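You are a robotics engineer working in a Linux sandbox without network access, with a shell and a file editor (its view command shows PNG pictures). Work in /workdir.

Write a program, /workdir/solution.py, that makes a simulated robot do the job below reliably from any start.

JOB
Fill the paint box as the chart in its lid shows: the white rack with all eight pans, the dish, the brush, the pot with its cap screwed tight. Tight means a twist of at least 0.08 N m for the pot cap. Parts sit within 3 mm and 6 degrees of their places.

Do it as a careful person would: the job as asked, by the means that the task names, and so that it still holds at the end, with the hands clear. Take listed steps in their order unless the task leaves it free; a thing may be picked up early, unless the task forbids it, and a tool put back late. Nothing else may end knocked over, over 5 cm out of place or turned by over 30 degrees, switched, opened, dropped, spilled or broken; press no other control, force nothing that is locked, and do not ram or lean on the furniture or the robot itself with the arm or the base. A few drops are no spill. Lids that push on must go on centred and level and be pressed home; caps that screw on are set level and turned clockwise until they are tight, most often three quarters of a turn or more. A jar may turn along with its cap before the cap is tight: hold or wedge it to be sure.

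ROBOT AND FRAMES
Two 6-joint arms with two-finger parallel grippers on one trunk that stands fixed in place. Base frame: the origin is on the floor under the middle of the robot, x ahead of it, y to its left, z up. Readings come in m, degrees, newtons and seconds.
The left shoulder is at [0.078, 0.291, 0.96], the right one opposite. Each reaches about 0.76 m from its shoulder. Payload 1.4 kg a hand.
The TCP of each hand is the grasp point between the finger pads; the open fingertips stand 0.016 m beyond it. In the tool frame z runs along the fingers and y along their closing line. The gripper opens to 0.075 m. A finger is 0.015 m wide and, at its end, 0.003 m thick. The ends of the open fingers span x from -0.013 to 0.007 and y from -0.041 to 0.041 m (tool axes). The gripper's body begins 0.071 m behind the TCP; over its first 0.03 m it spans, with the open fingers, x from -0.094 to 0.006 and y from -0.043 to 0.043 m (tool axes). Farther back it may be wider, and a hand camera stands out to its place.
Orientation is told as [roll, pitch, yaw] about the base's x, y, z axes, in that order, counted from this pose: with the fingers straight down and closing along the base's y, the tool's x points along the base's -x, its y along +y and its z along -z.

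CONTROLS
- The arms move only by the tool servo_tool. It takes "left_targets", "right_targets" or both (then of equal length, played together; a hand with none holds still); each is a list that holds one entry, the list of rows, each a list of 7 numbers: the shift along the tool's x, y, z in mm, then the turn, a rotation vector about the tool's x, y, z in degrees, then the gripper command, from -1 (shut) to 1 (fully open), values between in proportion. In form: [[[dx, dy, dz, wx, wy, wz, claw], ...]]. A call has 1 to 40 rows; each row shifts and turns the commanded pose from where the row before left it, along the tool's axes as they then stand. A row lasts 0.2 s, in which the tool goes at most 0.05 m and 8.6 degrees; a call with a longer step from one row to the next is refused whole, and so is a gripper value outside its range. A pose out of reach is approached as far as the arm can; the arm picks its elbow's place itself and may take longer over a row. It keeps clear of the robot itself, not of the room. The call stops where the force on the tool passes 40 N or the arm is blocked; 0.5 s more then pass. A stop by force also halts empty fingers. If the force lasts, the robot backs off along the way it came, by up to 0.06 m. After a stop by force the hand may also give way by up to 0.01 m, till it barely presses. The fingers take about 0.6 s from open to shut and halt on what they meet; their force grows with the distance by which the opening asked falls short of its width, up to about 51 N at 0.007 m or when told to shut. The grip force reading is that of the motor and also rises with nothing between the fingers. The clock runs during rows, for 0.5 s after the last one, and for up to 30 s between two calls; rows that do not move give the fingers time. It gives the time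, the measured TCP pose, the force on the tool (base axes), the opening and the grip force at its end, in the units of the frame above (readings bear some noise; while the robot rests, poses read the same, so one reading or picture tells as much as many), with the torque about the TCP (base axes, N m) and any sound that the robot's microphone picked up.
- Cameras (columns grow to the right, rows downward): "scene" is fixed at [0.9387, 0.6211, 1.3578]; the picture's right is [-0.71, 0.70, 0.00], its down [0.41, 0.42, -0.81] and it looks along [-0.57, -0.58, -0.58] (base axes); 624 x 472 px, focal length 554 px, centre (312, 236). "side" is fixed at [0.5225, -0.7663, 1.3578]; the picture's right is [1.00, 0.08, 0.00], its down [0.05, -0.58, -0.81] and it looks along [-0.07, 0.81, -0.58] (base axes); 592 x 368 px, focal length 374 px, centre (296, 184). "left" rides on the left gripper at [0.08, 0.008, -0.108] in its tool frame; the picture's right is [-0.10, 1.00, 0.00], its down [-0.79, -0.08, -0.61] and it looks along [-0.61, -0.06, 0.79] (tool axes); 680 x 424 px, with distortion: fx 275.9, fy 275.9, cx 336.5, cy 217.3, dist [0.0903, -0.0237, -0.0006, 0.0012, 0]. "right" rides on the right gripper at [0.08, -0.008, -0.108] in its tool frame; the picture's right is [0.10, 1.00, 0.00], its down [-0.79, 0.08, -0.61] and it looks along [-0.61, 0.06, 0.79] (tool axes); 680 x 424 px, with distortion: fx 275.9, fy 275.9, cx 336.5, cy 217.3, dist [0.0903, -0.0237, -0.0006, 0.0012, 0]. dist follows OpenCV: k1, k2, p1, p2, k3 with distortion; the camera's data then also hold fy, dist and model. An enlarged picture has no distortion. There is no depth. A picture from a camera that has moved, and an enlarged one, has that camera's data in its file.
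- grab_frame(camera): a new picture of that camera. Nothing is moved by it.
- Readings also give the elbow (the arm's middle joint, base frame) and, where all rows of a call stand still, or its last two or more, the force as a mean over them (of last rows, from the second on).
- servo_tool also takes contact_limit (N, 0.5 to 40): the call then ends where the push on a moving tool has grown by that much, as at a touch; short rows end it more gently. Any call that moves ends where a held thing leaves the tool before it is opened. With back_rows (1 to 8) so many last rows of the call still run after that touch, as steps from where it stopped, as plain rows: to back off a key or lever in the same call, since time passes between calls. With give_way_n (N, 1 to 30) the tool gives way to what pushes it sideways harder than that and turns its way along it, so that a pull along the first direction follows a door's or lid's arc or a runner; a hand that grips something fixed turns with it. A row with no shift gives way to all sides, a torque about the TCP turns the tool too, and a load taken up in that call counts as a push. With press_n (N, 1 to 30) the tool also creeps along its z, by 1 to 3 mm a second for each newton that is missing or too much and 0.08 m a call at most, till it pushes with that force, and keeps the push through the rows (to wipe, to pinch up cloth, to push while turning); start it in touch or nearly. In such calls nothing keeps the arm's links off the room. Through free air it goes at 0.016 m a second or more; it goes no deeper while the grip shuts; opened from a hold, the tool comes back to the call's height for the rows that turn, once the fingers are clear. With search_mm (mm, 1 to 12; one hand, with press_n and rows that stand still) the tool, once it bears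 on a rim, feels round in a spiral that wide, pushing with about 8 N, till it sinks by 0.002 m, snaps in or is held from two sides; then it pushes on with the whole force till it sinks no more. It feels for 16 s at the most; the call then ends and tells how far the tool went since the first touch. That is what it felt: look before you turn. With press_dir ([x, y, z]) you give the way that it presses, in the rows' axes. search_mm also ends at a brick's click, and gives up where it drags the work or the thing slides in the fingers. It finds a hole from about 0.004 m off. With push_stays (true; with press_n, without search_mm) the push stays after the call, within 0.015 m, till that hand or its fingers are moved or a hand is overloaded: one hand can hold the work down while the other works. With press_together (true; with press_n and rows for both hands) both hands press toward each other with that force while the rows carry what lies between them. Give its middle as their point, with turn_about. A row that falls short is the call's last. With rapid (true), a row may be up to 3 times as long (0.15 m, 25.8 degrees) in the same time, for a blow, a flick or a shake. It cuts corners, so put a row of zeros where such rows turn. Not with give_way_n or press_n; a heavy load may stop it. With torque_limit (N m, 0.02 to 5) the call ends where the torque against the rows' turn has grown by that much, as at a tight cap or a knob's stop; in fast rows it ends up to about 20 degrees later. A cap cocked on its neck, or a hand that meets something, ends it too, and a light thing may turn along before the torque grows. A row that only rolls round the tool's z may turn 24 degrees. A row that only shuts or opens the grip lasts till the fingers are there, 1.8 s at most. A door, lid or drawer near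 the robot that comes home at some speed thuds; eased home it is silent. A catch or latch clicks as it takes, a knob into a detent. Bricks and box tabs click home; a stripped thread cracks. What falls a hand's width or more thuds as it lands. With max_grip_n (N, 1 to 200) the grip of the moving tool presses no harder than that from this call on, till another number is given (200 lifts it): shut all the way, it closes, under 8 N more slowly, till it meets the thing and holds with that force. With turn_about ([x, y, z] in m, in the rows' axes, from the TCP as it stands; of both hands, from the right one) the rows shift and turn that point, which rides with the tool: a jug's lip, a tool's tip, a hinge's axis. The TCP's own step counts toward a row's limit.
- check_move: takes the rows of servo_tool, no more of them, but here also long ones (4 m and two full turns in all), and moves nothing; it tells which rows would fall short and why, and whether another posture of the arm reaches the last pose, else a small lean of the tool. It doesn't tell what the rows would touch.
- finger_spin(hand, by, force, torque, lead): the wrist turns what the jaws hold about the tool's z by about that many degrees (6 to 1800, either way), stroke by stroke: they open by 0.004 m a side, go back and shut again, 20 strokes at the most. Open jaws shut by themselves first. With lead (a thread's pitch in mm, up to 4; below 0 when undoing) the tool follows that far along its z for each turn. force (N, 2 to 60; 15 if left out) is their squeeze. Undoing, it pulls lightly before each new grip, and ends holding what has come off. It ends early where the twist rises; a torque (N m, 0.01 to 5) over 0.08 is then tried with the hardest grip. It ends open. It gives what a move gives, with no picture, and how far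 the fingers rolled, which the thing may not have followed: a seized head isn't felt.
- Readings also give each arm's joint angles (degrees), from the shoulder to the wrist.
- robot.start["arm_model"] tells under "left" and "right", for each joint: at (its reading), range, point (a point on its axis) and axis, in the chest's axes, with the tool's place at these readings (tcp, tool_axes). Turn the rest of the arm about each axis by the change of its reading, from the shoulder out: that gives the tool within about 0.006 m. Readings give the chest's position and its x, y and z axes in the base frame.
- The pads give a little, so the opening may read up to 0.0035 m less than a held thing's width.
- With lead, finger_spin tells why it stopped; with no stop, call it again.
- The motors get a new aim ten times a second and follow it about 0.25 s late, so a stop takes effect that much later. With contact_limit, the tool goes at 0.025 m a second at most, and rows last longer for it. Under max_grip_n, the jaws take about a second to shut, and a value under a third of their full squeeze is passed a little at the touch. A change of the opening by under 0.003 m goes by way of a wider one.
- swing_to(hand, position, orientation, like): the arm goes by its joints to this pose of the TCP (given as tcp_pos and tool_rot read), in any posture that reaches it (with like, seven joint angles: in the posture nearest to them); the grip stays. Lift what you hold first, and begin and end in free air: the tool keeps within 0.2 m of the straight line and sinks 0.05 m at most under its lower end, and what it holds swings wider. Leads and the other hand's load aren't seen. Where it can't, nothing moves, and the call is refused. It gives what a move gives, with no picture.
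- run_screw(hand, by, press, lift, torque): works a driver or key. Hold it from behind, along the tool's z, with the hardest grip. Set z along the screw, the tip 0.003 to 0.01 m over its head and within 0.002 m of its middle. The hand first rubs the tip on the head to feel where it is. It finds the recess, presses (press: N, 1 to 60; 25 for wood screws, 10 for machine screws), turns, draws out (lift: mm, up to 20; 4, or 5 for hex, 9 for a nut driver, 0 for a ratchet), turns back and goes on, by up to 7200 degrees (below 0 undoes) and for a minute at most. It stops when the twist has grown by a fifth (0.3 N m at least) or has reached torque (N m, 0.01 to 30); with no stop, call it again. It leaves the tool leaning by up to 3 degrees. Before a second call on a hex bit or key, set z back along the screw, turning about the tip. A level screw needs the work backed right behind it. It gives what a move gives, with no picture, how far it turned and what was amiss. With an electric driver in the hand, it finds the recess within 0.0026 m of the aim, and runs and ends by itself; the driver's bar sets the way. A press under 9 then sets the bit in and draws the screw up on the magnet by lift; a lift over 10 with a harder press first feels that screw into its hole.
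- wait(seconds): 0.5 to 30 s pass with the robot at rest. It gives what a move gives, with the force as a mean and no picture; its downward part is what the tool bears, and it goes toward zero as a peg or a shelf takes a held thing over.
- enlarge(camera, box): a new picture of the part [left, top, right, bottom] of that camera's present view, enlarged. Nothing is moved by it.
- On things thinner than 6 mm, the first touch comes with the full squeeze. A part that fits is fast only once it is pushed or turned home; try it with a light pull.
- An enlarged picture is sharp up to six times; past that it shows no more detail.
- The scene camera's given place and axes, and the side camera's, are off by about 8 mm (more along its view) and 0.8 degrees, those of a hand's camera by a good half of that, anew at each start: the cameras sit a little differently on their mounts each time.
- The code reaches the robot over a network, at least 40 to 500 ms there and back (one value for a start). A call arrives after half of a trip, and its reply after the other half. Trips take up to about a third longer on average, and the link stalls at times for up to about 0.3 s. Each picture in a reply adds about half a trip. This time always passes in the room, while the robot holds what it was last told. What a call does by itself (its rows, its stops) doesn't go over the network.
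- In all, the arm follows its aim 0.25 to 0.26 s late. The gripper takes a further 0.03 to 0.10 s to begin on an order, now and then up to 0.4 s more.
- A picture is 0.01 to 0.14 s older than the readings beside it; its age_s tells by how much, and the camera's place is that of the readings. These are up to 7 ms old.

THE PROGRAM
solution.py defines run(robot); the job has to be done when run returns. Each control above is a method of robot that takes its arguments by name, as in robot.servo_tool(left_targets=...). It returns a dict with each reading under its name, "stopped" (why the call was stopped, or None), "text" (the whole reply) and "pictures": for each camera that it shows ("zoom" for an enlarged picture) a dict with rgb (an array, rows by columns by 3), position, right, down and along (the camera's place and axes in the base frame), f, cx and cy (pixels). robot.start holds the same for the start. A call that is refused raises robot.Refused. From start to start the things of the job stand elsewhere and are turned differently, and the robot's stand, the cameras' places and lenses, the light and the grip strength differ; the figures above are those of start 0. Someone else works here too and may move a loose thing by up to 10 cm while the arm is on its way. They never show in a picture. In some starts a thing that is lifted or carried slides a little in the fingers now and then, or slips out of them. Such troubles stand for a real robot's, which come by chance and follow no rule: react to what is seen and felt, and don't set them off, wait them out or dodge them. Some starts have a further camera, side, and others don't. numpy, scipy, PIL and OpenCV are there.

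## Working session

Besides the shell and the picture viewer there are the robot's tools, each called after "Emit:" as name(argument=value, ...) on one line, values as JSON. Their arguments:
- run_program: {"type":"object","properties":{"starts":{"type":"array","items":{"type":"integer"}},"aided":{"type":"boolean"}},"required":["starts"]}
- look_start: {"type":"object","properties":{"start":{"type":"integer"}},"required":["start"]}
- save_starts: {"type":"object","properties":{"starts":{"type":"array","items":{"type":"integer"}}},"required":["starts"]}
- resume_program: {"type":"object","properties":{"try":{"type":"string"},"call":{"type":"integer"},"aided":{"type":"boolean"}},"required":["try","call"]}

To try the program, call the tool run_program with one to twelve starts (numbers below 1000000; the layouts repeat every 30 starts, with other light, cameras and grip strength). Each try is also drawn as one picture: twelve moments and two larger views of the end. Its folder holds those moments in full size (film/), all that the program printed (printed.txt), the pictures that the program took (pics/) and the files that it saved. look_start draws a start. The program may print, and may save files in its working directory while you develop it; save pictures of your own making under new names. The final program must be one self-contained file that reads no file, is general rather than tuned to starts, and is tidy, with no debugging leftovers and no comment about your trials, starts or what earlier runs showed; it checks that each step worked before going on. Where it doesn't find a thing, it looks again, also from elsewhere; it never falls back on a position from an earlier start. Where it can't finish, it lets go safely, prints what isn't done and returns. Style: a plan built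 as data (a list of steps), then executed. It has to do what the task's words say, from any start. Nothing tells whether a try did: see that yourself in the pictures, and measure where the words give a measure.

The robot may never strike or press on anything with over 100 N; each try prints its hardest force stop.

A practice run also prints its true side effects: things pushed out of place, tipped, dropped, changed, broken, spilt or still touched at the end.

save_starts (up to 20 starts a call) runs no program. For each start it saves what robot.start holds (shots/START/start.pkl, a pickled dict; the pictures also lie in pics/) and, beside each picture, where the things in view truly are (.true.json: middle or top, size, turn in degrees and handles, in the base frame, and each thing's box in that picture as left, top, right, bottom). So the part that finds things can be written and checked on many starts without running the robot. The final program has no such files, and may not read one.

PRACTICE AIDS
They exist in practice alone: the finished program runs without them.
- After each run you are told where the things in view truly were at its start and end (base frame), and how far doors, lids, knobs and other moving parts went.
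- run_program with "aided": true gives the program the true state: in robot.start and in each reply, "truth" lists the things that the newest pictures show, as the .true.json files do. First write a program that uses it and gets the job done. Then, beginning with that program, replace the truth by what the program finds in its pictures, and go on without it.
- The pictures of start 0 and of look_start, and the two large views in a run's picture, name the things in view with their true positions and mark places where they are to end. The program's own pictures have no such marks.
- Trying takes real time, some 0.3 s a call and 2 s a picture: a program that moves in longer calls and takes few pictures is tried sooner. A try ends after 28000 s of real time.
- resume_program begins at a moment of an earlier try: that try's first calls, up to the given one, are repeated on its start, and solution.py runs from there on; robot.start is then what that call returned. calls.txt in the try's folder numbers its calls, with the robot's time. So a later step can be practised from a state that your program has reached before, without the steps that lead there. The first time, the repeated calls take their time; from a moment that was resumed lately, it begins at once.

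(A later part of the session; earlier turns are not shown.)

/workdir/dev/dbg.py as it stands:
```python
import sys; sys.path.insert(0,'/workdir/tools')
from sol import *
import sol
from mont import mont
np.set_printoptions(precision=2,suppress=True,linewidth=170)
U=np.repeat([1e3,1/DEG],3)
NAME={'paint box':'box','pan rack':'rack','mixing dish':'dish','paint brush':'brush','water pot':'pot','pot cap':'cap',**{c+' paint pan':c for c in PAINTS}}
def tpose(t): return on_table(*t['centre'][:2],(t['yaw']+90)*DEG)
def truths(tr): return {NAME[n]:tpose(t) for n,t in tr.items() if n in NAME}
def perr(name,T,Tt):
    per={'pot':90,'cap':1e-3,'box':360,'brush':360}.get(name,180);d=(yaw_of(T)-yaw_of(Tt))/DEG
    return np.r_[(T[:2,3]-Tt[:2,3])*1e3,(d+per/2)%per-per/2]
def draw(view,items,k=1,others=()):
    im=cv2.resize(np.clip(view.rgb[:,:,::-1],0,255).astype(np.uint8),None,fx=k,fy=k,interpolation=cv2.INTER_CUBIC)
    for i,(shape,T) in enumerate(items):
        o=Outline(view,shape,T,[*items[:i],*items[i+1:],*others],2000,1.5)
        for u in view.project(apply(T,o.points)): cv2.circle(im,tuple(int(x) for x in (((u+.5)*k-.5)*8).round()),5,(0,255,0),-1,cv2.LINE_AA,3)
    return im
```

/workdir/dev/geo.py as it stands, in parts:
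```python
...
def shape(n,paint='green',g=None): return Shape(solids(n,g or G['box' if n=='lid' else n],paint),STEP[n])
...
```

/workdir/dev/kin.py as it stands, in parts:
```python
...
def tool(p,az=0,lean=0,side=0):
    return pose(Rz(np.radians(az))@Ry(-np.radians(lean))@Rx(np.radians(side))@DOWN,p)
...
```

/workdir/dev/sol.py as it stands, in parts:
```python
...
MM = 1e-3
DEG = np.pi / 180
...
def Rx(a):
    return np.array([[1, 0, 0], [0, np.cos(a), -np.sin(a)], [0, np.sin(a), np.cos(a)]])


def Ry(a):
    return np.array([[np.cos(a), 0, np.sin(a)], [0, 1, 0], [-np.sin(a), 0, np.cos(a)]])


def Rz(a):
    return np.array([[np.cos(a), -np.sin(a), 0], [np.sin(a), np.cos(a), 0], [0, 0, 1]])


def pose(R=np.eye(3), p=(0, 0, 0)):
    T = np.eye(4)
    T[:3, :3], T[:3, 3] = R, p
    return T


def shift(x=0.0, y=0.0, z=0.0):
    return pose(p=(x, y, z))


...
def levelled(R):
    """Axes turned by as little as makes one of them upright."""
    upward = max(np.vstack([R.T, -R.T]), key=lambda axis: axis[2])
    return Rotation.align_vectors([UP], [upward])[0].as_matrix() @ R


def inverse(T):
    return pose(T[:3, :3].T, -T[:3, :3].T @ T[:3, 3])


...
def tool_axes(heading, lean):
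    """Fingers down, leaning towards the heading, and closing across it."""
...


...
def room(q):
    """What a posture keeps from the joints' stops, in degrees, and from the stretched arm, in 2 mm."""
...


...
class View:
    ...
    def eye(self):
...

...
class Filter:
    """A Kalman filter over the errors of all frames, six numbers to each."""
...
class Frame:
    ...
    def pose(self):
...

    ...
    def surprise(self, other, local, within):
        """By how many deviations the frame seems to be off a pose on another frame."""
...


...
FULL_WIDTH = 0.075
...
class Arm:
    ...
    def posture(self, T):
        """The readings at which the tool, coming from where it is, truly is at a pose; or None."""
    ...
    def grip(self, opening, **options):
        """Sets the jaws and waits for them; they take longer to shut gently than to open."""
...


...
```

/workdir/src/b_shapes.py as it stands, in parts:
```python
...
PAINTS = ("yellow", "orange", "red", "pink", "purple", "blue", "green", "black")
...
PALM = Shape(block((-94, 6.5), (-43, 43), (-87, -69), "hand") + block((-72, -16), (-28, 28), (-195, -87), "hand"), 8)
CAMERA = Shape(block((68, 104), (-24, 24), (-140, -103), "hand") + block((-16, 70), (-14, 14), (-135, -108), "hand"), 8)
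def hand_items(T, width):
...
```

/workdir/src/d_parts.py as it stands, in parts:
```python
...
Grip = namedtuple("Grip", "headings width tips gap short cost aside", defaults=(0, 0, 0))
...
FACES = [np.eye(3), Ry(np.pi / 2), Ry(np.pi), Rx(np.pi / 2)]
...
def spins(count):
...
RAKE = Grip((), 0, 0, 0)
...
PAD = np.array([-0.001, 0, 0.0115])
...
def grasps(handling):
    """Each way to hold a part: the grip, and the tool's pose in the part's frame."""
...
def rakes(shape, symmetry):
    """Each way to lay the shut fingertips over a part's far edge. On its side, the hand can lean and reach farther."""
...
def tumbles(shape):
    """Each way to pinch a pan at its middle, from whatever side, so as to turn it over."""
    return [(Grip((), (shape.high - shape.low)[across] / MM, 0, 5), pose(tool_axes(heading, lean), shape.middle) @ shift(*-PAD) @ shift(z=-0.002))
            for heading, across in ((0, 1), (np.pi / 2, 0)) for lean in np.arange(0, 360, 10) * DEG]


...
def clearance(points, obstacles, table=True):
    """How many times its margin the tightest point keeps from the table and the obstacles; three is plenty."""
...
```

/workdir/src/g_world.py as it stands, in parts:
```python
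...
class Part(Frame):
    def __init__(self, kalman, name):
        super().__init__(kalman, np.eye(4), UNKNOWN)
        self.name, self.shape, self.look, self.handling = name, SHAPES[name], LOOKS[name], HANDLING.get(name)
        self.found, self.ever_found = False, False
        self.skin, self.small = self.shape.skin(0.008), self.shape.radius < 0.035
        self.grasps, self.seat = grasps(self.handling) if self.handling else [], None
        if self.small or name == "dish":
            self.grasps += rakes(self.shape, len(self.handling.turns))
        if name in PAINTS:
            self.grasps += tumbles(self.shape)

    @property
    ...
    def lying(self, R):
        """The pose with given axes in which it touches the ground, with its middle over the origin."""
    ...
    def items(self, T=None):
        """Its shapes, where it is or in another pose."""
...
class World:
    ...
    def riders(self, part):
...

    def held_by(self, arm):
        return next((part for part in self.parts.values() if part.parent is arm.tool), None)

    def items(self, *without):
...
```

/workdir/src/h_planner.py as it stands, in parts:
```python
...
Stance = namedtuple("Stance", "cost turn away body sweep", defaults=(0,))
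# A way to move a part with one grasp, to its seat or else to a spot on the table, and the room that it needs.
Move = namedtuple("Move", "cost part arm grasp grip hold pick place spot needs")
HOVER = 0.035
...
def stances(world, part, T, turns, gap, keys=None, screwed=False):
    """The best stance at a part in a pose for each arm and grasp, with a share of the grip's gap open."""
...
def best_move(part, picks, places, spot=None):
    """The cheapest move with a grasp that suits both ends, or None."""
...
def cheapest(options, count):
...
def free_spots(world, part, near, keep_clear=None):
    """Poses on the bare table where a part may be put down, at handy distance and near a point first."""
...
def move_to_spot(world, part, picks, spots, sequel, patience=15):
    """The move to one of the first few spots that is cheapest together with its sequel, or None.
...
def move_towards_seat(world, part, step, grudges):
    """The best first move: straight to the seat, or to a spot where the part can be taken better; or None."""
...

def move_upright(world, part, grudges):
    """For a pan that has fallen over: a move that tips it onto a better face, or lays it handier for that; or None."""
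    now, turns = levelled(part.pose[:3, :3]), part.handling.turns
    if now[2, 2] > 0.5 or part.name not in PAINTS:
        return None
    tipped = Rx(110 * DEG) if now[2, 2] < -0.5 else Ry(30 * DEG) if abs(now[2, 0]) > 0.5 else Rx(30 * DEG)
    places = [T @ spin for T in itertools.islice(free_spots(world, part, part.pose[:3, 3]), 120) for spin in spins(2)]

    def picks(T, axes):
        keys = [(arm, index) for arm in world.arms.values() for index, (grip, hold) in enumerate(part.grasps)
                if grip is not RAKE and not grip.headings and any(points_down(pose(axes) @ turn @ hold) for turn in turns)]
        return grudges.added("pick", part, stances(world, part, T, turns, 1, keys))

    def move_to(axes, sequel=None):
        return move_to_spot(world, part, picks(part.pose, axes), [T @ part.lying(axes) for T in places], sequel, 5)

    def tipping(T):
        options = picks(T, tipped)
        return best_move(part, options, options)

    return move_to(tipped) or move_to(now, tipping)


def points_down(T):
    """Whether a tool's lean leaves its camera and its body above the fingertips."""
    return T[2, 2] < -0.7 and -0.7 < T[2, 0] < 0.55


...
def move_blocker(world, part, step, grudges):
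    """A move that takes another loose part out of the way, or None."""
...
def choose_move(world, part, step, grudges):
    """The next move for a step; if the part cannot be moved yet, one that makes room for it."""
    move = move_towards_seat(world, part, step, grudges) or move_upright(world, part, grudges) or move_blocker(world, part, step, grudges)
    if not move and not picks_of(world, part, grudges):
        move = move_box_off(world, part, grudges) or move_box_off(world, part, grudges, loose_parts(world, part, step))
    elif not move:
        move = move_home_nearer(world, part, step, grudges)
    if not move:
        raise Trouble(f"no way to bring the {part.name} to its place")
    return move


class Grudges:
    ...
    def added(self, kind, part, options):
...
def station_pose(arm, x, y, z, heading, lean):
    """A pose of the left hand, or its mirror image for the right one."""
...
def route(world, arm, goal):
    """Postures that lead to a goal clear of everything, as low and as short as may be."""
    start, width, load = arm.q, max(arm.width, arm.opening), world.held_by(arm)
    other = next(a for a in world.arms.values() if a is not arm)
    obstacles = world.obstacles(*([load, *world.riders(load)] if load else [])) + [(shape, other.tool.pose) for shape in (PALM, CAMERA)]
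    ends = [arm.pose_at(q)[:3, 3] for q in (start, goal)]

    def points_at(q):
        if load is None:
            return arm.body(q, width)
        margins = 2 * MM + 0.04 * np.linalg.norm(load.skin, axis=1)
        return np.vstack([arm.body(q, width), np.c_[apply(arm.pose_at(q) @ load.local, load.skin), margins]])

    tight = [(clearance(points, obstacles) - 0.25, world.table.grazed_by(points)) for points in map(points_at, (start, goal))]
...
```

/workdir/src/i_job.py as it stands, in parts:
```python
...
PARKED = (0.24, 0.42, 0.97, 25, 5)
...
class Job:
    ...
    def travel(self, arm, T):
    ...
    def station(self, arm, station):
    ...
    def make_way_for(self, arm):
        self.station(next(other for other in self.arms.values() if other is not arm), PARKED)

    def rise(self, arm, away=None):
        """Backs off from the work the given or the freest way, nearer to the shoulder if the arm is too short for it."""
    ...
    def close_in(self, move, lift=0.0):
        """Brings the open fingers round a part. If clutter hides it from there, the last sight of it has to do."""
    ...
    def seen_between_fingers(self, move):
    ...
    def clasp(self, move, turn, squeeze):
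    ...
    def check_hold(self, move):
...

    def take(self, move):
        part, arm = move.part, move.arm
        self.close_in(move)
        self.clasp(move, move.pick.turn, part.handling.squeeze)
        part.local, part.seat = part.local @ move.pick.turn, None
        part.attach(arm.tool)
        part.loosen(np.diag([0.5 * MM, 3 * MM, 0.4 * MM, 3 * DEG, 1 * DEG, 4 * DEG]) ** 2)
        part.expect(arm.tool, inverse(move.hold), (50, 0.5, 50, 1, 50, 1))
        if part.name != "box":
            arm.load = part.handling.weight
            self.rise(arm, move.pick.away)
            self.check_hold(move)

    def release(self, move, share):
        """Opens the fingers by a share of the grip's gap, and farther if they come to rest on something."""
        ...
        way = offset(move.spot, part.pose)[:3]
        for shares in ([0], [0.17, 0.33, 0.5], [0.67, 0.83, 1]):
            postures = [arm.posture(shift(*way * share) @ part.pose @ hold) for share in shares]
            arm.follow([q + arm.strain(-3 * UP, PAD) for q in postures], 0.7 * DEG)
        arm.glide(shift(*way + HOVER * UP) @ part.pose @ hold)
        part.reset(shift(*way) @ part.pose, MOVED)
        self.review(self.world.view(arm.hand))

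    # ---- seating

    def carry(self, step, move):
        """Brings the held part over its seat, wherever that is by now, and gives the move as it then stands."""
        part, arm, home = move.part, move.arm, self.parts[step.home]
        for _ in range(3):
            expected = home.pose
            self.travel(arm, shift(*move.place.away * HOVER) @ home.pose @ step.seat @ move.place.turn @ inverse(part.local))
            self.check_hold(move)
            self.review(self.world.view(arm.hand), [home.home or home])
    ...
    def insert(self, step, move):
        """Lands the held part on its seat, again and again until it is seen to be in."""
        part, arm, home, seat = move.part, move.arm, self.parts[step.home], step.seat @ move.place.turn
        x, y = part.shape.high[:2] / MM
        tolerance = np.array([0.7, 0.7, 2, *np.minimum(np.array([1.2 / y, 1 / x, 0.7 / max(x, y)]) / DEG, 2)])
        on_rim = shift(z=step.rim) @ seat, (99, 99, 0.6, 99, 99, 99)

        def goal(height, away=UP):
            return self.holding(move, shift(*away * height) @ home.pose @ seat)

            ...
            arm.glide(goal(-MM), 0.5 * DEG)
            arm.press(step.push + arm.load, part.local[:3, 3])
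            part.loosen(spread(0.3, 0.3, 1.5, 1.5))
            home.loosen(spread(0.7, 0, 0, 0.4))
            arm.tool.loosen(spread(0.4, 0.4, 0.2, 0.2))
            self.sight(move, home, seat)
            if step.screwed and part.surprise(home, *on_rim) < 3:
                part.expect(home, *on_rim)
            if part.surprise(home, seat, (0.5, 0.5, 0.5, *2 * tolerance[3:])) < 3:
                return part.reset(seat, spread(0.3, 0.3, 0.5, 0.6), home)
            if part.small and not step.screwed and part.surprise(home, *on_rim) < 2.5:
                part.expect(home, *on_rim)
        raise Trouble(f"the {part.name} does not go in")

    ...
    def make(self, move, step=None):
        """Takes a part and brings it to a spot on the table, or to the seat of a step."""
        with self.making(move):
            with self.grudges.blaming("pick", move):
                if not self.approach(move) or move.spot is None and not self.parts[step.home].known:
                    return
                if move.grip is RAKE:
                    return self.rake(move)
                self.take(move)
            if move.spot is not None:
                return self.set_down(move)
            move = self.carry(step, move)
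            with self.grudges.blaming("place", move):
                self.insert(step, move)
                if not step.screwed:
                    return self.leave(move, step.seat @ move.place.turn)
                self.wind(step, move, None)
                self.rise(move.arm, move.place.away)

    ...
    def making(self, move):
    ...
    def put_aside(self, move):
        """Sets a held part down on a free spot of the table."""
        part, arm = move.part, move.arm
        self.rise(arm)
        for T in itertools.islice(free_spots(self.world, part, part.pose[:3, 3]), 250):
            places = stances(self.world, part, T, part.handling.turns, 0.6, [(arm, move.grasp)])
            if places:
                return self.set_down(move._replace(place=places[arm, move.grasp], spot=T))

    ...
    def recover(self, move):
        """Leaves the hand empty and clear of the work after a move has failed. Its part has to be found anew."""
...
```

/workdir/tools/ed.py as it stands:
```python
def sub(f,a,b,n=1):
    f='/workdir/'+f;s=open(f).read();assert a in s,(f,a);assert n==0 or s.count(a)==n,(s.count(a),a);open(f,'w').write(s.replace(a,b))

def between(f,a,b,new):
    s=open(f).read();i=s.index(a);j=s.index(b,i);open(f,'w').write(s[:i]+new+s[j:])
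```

```bash
cd /workdir; rm -rf src_old8; cp -r src src_old8; python - <<'E'
import sys; sys.path.insert(0,'tools')
from ed import *
sub('src/d_parts.py','''    """Each way to pinch a pan at its middle, from whatever side, so as to turn it over."""
    return [(Grip((), (shape.high - shape.low)[across] / MM, 0, 5), pose(tool_axes(heading, lean), shape.middle) @ shift(*-PAD) @ shift(z=-0.002))
            for heading, across in ((0, 1), (np.pi / 2, 0)) for lean in np.arange(0, 360, 10) * DEG]
''','''    """Each way to pinch a part at its middle, from whatever side, so as to turn it over."""
    length, width, _ = (shape.high - shape.low) / MM
    return [(Grip((), across, 0, 5), pose(tool_axes(heading, lean), shape.middle) @ shift(*-PAD) @ shift(z=-0.003))
            for heading, across in ((0, width), (np.pi / 2, length)) if across < 50 for lean in np.arange(0, 360, 10) * DEG]
''')
sub('src/g_world.py','''            self.grasps += rakes(self.shape, len(self.handling.turns))
        if name in PAINTS:
            self.grasps += tumbles(self.shape)
''','''            self.grasps += rakes(self.shape, len(self.handling.turns)) + tumbles(self.shape)
''')
sub('src/g_world.py','''    def held_by(self, arm):''','''    def other(self, arm):
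        return next(other for other in self.arms.values() if other is not arm)

    def held_by(self, arm):''')
sub('src/h_planner.py','''# A way to move a part with one grasp, to its seat or else to a spot on the table, and the room that it needs.
Move = namedtuple("Move", "cost part arm grasp grip hold pick place spot needs")''','''# A way to move a part with one grasp, to its seat or else to a spot, the room that it needs, and for a spot in
# the air the move of the other hand, which takes it from there.
Move = namedtuple("Move", "cost part arm grasp grip hold pick place spot needs taking", defaults=(None,))''')
between('src/h_planner.py','def move_upright(','def points_down(','''def pinches(world, part, T, grudges, suits=lambda hold: True):
    """The stances that pinch a part in a pose from whatever side."""
    keys = [(arm, index) for arm in world.arms.values() for index, (grip, hold) in enumerate(part.grasps)
            if grip is not RAKE and not grip.headings and suits(hold)]
    return grudges.added("pick", part, stances(world, part, T, part.handling.turns, 1, keys))


def move_upright(world, part, grudges):
    """For a part on its side, or a pan on its head: a move that tips it onto a better face, or lays it handier for that; or None."""
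    now = levelled(part.pose[:3, :3])
    if now[2, 2] > 0.5 or now[2, 2] < -0.5 and part.name not in PAINTS:
        return None
    tipped = Rx(110 * DEG) if now[2, 2] < -0.5 else Ry(30 * DEG) if abs(now[2, 0]) > 0.5 else Rx(30 * DEG)
    places = [T @ spin for T in itertools.islice(free_spots(world, part, part.pose[:3, 3]), 120) for spin in spins(2)]

    def picks(T, axes):
        return pinches(world, part, T, grudges, lambda hold: any(points_down(pose(axes) @ turn @ hold) for turn in part.handling.turns))

    def move_to(axes, sequel=None):
        return move_to_spot(world, part, picks(part.pose, axes), [T @ part.lying(axes) for T in places], sequel, 5)

    def tipping(T):
        options = picks(T, tipped)
        return best_move(part, options, options)

    return move_to(tipped) or move_to(now, tipping)


def handovers(world, part, arm, hold):
    """The ways to hold a part up in front of the box for the other hand: the cost, its pose, and that hand's grasp and turn."""
    other, turns = world.other(arm), part.handling.turns
    takes = [(index, turn, turn @ take) for index, (grip, take) in enumerate(part.grasps) if grip.headings and grip.cost == 0
             and take[2, 2] < -0.8 for turn in turns[::len(turns) // 12 + 1]]
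    for heading, lean, roll in itertools.product((-50, -70, -90), (50, 70, 90), range(-90, 91, 45)):
        T = station_pose(arm, world.parts["box"].pose[0, 3] - 0.08, 0, 0.96, heading, lean) @ pose(Rz(roll * DEG))
        for index, turn, take in takes if (own := room(arm.posture(T))) > 8 else []:
            if (left := room(other.posture(T @ inverse(hold) @ take))) > 15:
                yield 20 / own + 20 / left - 4 * take[2, 2] ** 2, T @ inverse(hold), index, turn


def move_over(world, part, grudges):
    """For a part that has fallen over: a move that hands it to the other hand, which takes it by its top; or None."""
    picks, obstacles = pinches(world, part, part.pose, grudges) if part.pose[2, 2] < 0.5 else {}, world.obstacles(part)
    for (arm, pinch), pick in cheapest(picks, 6).items():
        other, (grip, hold) = world.other(arm), part.grasps[pinch]
        for cost, spot, index, turn in sorted(handovers(world, part, arm, hold), key=lambda way: way[0]):
            wide, take = part.grasps[index][0]._replace(gap=11), part.grasps[index][1]
            body = other.body(other.posture(spot @ turn @ take), (wide.width + 2 * wide.gap) * MM)
            if (clearance(body, obstacles + whole_hand(spot @ hold, (grip.width + grip.gap) * MM)) > 2.5
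                    and clearance(arm.body(arm.posture(spot @ hold), FULL_WIDTH), obstacles) > 2):
                meeting = Stance(cost, turn, -(spot @ turn @ take)[:3, 2], body)
                taking = Move(cost, part, other, index, wide, take, meeting, None, None, body)
                return Move(pick.cost + cost, part, arm, pinch, grip, hold, pick, None, spot, pick.body, taking)
    return None


''')
sub('src/h_planner.py','''    move = move_towards_seat(world, part, step, grudges) or move_upright(world, part, grudges) or move_blocker(world, part, step, grudges)
''','''    move = (move_towards_seat(world, part, step, grudges) or move_upright(world, part, grudges) or move_over(world, part, grudges)
            or move_blocker(world, part, step, grudges))
''')
sub('src/h_planner.py','''    other = next(a for a in world.arms.values() if a is not arm)
    obstacles = world.obstacles(*([load, *world.riders(load)] if load else [])) + [(shape, other.tool.pose) for shape in (PALM, CAMERA)]
''','''    other = world.other(arm)
    obstacles = world.obstacles(*([load, *world.riders(load)] if load else [])) + whole_hand(other.tool.pose, other.width)
''')
open('src/b_shapes.py','a').write('''

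def whole_hand(T, width):
    return hand_items(T, width) + [(CAMERA, T)]
''')
sub('src/i_job.py','self.station(next(other for other in self.arms.values() if other is not arm), PARKED)','self.station(self.world.other(arm), PARKED)')
sub('src/i_job.py','''    def take(self, move):
        part, arm = move.part, move.arm
        self.close_in(move)
        self.clasp(move, move.pick.turn, part.handling.squeeze)
        part.local''','''    def take(self, move):
        self.close_in(move)
        self.clasp(move, move.pick.turn, move.part.handling.squeeze)

    def lift(self, move):
        part, arm = move.part, move.arm
        part.local''')
sub('src/i_job.py','''                self.take(move)
            if move.spot is not None:''','''                self.take(move)
                self.lift(move)
                if move.taking:
                    return self.hand_over(move, move.taking)
            if move.spot is not None:''')
sub('src/i_job.py','''    # ---- seating
''','''    def hand_over(self, move, taking):
        """Holds a part up for the other hand, which takes it by its top and stands it on the table."""
        part, arm = move.part, taking.arm
        self.travel(move.arm, move.spot @ move.hold)
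        self.check_hold(move)
        arm.opening = (taking.grip.width + 2 * taking.grip.gap) * MM
        self.travel(arm, shift(*taking.pick.away * HOVER) @ part.pose @ taking.pick.turn @ taking.hold)
        self.seen_between_fingers(taking)
        try:
            self.take(taking)
        except Trouble:
            self.release(taking, 1)
            self.rise(arm, taking.pick.away)
            raise
        self.release(move, 1)
        with self.making(taking):
            self.lift(taking)
        self.recover(taking)

    # ---- seating
''')
sub('src/i_job.py','''        """Sets a held part down on a free spot of the table."""
        part, arm = move.part, move.arm
        self.rise(arm)
        for T in itertools.islice(free_spots(self.world, part, part.pose[:3, 3]), 250):
            places = stances(self.world, part, T, part.handling.turns, 0.6, [(arm, move.grasp)])
''','''        """Sets a held part down on a free spot of the table, on the face that is turned away from the hand."""
        part, arm = move.part, move.arm
        face = part.lying(max(FACES, key=lambda face: -face[2] @ move.hold[:3, 2]))
        self.make_way_for(arm)
        self.rise(arm)
        for T in (T @ face for T in itertools.islice(free_spots(self.world, part, part.pose[:3, 3]), 250)):
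            places = stances(self.world, part, T, part.handling.turns, 0.6, [(arm, move.grasp)])
''')
sub('src/i_job.py','''            if part.surprise(home, seat, (0.5, 0.5, 0.5, *2 * tolerance[3:])) < 3:''','''            if part.surprise(home, seat, (0.5, 0.5, 0.5 + 0.02 * attempt * step.rim / MM, *2 * tolerance[3:])) < 3:''')
sub('src/i_job.py','''        """Lands the held part on its seat, again and again until it is seen to be in."""''','''        """Lands the held part on its seat, again and again until it is seen to be in; at last, well below the rim will do."""''')
E
python tools/build.py; grep -n "def rest" -B6 -A4 src/g_world.py | head -30; python - <<'E'
import sys; sys.path.insert(0,'/workdir/dev')
from dbg import *
for n in ('pot','cap','dish','red','rack','brush'):
    p=Part(Filter(),n);print(n,p.lying(np.eye(3))[:3,3]*1e3,p.lying(Ry(np.pi))[:3,3]*1e3,len(p.grasps))
E
```

```text
2381 lines
49-
50-    def lying(self, R):
51-        """The pose with given axes in which it touches the ground, with its middle over the origin."""
52-        corners = np.array(list(itertools.product(*zip(self.shape.low * [1, 1, 0], self.shape.high))))
53-        return pose(R, (*-R[:2] @ self.shape.middle, -(corners @ R[2]).min()))
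54-
55:    def rest(self):
56-        """Takes the part to lie on the table below where it is, on the face that is turned down most."""
57-        self.reset(on_table(*apply(self.pose, self.shape.middle)[:2], 0) @ self.lying(levelled(self.pose[:3, :3])), spread(2, 0.3, 0.2, 3))
58-
59-    def corners(self, margin=0.0):
pot [ 0.  0. -0.] [-0.   0.  27.8] 246
cap [ 0.  0. -0.] [-0.   0.  11.5] 108
dish [ 0.  0. -0.] [-0.   0.  15.8] 174
red [ 0.  0. -0.] [-0.   0.  15.6] 210
rack [ 0.  0. -0.] [-0.   0.  26.5] 56
brush [ 0.   0.5 -0. ] [-0.   0.5 11.6] 28
```

```bash
cd /workdir && ls && ls src dev tools && wc -l src/* && cat tools/wrapper.py && cat dev/tr.py
```

```text
dev
fallback_026.py
pics
runs
shots
solution.py
src
src_old1
src_old2
src_old3
src_old4
src_old5
src_old6
src_old7
src_old8
start0
tools
view
dev:
G.json
__pycache__
dbg.py
geo.py
glides.pkl
h.py
kin.py
rec.py
rp.py
sights.pkl
sol.py
sol019.py
sol028.py
sol030.py
sol031.py
sol032.py
tr.py
vis.py

src:
a_frames.py
b_shapes.py
c_vision.py
d_parts.py
e_filter.py
f_arm.py
g_world.py
h_planner.py
i_job.py

tools:
__pycache__
ba.py
build.py
c0.py
c1.py
c2.py
c3.py
c4.py
c5.py
ch.py
col.py
d1.py
d2.py
d3.py
d4.py
d5.py
ed.py
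f1.py
fb.py
g1.py
g2.py
g3.py
im.py
j1.py
j2.py
k1.py
k2.py
k3.py
m1.py
mont.py
p1.py
p2.py
p3.py
p4.py
p5.py
p6.py
p7.py
r1.py
r2.py
r3.py
r4.py
r5.py
r6.py
reach.py
reach2.py
reach3.py
rect.py
s1.py
s2.py
s3.py
s4.py
s5.py
s6.py
s7.py
sl.py
summ.py
summ2.py
t1.py
t2.py
t3.py
t4.py
t5.py
t6.py
tags.py
tv.sh
tw.sh
u1.py
v1.py
v2.py
v3.py
v4.py
w1.py
w2.py
wrap_topple.py
wrapper.py
x1.py
x2.py
x3.py
x4.py
x5.py
y1.py
   180 src/a_frames.py
   188 src/b_shapes.py
   304 src/c_vision.py
   108 src/d_parts.py
   111 src/e_filter.py
   192 src/f_arm.py
   315 src/g_world.py
   360 src/h_planner.py
   607 src/i_job.py
  2365 total
import sys; sys.path.insert(0,'/workdir/dev')
from tr import *
def body(robot,G):
    sol.ATTEMPTS=3;G.limit=1800
    sol.run(robot)
def run(robot): main(robot,body)
"""dev: wraps the job with logging"""
import sys,time,traceback,os
from dbg import *
from rec import Rec
class T: pass
class Halt(BaseException): pass
INV={b:a for a,b in NAME.items()}
def install(robot,pics=True):
    G=T();G.robot=robot;G.n=0;G.job=None
    os.makedirs('dbg',exist_ok=True)
    def clock():
        for n,k,r in robot.log[::-1]:
            if 'clock' in r: return r['clock']
    def P(*a): print('[%d %.0f]'%(len(robot.log)-1,clock()),*a,file=G.f,flush=True)
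    G.P=P;G.f=open('trace.txt','w')
    def wrap(cls,name,after=None,before=None):
        o=getattr(cls,name)
        def f(self,*a,**k):
            if before: before(self,*a,**k)
            r=o(self,*a,**k)
            if after: after(self,r,*a,**k)
            return r
        setattr(cls,name,f)
    def lean(m): return np.arccos(-m.hold[2,2])/DEG*np.sign(LEANS[m.grasp%len(LEANS)]+1e-6)
    def terr(part):
        t=robot.truth.get(INV.get(part.name))
        return '' if not t else 'err %s z %.3f tilt %s'%(perr(part.name,part.pose,tpose(t)).round(1),t['centre'][2],t['tilt'])
    wrap(Job,'approach',before=lambda s,m:P('PICK',m.part.name,m.arm.hand,'w',m.grip.width,'lean %.0f cost %.1f %.1f'%(lean(m),m.pick.cost,m.place.cost),'spot' if m.spot is not None else '','q',(m.arm.posture(m.part.pose@m.pick.turn@m.hold)/DEG).round()),
        after=lambda s,r,m:P(' approached',r,terr(m.part)))
    wrap(Job,'take',after=lambda s,r,m:P(' held w %.1f'%(m.arm.width*1e3),'in hand',offset(m.part.local,inverse(m.hold))*U))
    def tru(part,home,seat):
        if INV[part.name] not in robot.truth or INV[home.name] not in robot.truth: return ''
        R=robot.truth[INV[home.name]];t=robot.truth[INV[part.name]];Th=tpose(R);Th[2,3]=R['foot_top_z'][0]
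        per={'pot':90,'rack':180}.get(home.name,360)*DEG;d=yaw_of(home.pose)-yaw_of(Th);Th=Th@pose(Rz(np.round(d/per)*per))
        p=apply(inverse(Th),np.array(t['centre']))-seat[:3,3];p[2]-=part.shape.middle[2]
        return 'true %s yaw %.0f tilt %s'%((p*1e3).round(1),t['yaw']-R['yaw'],t['tilt'])
    G.tru=tru
    def off(part,home,seat): return (offset(inverse(home.pose)@part.pose,seat)*U).round(1)
    wrap(Job,'sight',after=lambda s,r,m,home,seat:P('  sight',off(m.part,home,seat),'q',G.q[-2:],tru(m.part,home,seat)))
    def cs(s,r,view,parts):
        for p in parts:
            st=[x for x in G.plan if x.part==p.name][0]
            P(' SEAT' if p.seat is not None else ' UNSEATED',p.name,G.fits.get(p.name),off(p,p.home,p.seat)if p.seat is not None else '',tru(p,p.home,st.seat))
    wrap(Job,'check_seats',after=cs)
    def wb(s): G.plan=s.plan
    wrap(Job,'work_through',before=wb)
    wrap(Job,'recover',before=lambda s,m:P(' recover',m.part.name,sys.exc_info()[1]))
    def att(action,*a):
        try: action(*a)
        except Trouble as t: P('TROUBLE',t)
        except Exception: P('TROUBLE BUG');traceback.print_exc(file=G.f);print(traceback.format_exc()[-300:])
    sol.attempt=att
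    def lim(s,*a,**k):
        if clock()>G.limit: raise Halt()
    G.limit=2300;wrap(World,'view',before=lim)
    wrap(Job,'look_about',before=lambda s,p:P(' ABOUT',p.name,terr(p)))
    def ls(s,r,v,st):
        if s.parts[st.part].found: P('   found on seat',st.part,s.parts[st.part].seat is not None)
    wrap(Job,'look_on_seat',after=ls)
    wrap(World,'rummage',after=lambda s,r,v,p:P('   rummage',p.name,[round(g.score,2) for g in r]))
    wrap(World,'bear_out',after=lambda s,r,v,p,g:P('   rummage borne out',p.name,'found' if p.found else 'no',terr(p),'tilt %.0f z %.3f'%(np.arccos(np.clip(p.pose[2,2],-1,1))/DEG,apply(p.pose,p.shape.middle)[2])))
    wrap(Job,'rake',before=lambda s,m:P(' RAKE',m.part.name,robot.truth[INV[m.part.name]]['centre'] if INV[m.part.name] in robot.truth else ''),after=lambda s,r,m:P(' set raked',m.part.found,m.part.pose[:2,3]*1e3,robot.truth[INV[m.part.name]]['centre'] if INV[m.part.name] in robot.truth else '',terr(m.part)))
    wrap(Job,'clasp',before=lambda s,m,t,q:m.part.name=='cap' and q not in(15,25) and P('   squeeze',q))
    wrap(Job,'set_down',before=lambda s,m:P(' set down at',m.spot[:2,3]*1e3,round(yaw_of(m.spot)/DEG)),after=lambda s,r,m:P(' set',m.part.pose[:2,3]*1e3,terr(m.part)))
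    wrap(Job,'wind',after=lambda s,r,st,m,u:P('   LOG %.1f'%(s.depth(st)/MM),r,tru(m.part,s.parts['pot'],st.seat)))
    wrap(Frame,'surprise',after=lambda s,r,*a:P('   surprise %.1f'%r))
    wrap(Arm,'glide',after=lambda s,r,X,*a,**k:np.abs(s.error(X,PAD)[:3]).max()>.003 and P('  glide err',(s.error(X,PAD)*U).round(1)))
    G.nud=0
    def nb(s,c): G.nud+=1
    wrap(Arm,'nudge_joints',before=nb)
    def sa(s,r,X,p,t): (G.nud>4 or np.abs(s.error(X,p)*U/t).max()>1) and P('  settle',G.nud,(s.error(X,p)*U).round(1));G.nud=0
    wrap(Arm,'settle',after=sa)
    def pb(s,*a,**k): G.T0=s.tool.pose
    wrap(Arm,'press',before=pb,after=lambda s,r,*a,**k:P('  press moved',(offset(s.tool.pose@shift(*PAD),G.T0@shift(*PAD))*U).round(1),'F',robot.log[-2][2].get(s.hand+'_wrist_force')))
    def snd(s,r,*a,**k):
        x={k:v for k,v in r.items() if 'sound' in k or 'hear' in k}
        if x: P('   SOUND',x)
    wrap(Arm,'send',after=snd)
    def tb(s,v,p): G.was=p.found
    wrap(World,'track',before=tb,after=lambda s,r,v,p:(not p.found or not p.small and p.handling and 'q0.' in G.fits.get(p.name,'') and float(G.fits[p.name][1:5])<.5 and float(G.fits[p.name][-4:])>.3) and P('   LOST' if not p.found else '   weak',p.name,G.fits[p.name],terr(p)))
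    G.q=[];G.view=None;G.fits={}
    def oa(s,r,view,part,*a):
        G.q.append(float(round(r.quality,2)));G.fits[part.name]='q%.2f c%.2f s%.2f'%(r.quality,r.colours,r.shown)
        if r.quality<GOOD_FIT and r.shown>.5: P('   poor',part.name,'%.2f %.2f'%(r.quality,r.shown))
    wrap(World,'observe',after=oa)
    def db(s,v,p,*a,**k): G.before=p.local
    wrap(World,'detect',before=db,after=lambda s,r,view,part,*a,**k:np.abs(part.local-G.before).max()>1e-9 and P('   found',part.name,(part.pose[:2,3]*1e3).round(),terr(part)))
    def flush():
        if G.view and pics:
            v,n=G.view;w=G.job.world;v.T=v.camera.pose
            cv2.imwrite('dbg/%04d.jpg'%n,draw(v,w.items()+w.hands(),1),[1,80])
        G.view=None
    G.flush=flush
    def va(s,r,*a,**k): G.view=(r,len(robot.log)-1)
    wrap(World,'view',before=lambda *a,**k:flush(),after=va)
    wrap(Arm,'send',before=lambda *a,**k:flush())
    def ji(s,r,*a): G.job=s
    wrap(Job,'__init__',after=ji)
    return G
def main(robot,body,pics=True):
    robot=Rec(robot);G=install(robot,pics);t0=time.process_time()
    try: body(robot,G)
    except Halt: print('HALT')
    except Exception: traceback.print_exc(file=G.f);print(traceback.format_exc()[-300:])
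    G.flush();G.P('cpu %.0f'%(time.process_time()-t0));robot.save()
    if G.job:
        t=G.job.world.table;cv2.imwrite('table.png',np.dstack([t.near_known*60,t.known*120,np.nan_to_num(t.covered)*255]).astype(np.uint8)[::-1,::-1])

def inject(G,names,seed=None,chance=1.0):
    """dev: lets go of a carried part at a random moment of its first carry"""
    robot=G.robot;rng=np.random.default_rng(seed or int(abs(robot.start['left_tcp_pos'][0])*1e5+robot.start['left_joint angles'][0]*10));G.left=None;todo=set(names)
    o=Job.take
    def take(s,m):
        o(s,m)
        if m.part.name in todo and rng.random()<chance: todo.discard(m.part.name);G.left=[int(rng.uniform(1,75)),m]
    Job.take=take
    inner=robot.__getattr__('servo_tool')
    def servo(**k):
        if G.left:
            n,m=G.left;key=m.arm.hand+'_targets'
            if not m.part.held: G.left=None
            elif key in k:
                rows=k[key][0]
                if n>=len(rows): G.left[0]-=len(rows)
                else:
                    G.left=None;claw=2*(m.grip.width+9)/75-1
                    r=inner(**{key:[(rows[:n]+[r[:6]+[claw] for r in rows[n:n+2]])]})
                    r=inner(**{key:[[[0]*6+[-1]]*2]});r['stopped']='dev drop'
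                    t=robot.truth[INV[m.part.name]];G.P('DROP',m.part.name,'from',(m.part.pose[:3,3]*1e3).round(),'to',t['centre'],t['tilt'])
                    return r
        return inner(**k)
    robot.servo_tool=servo
```

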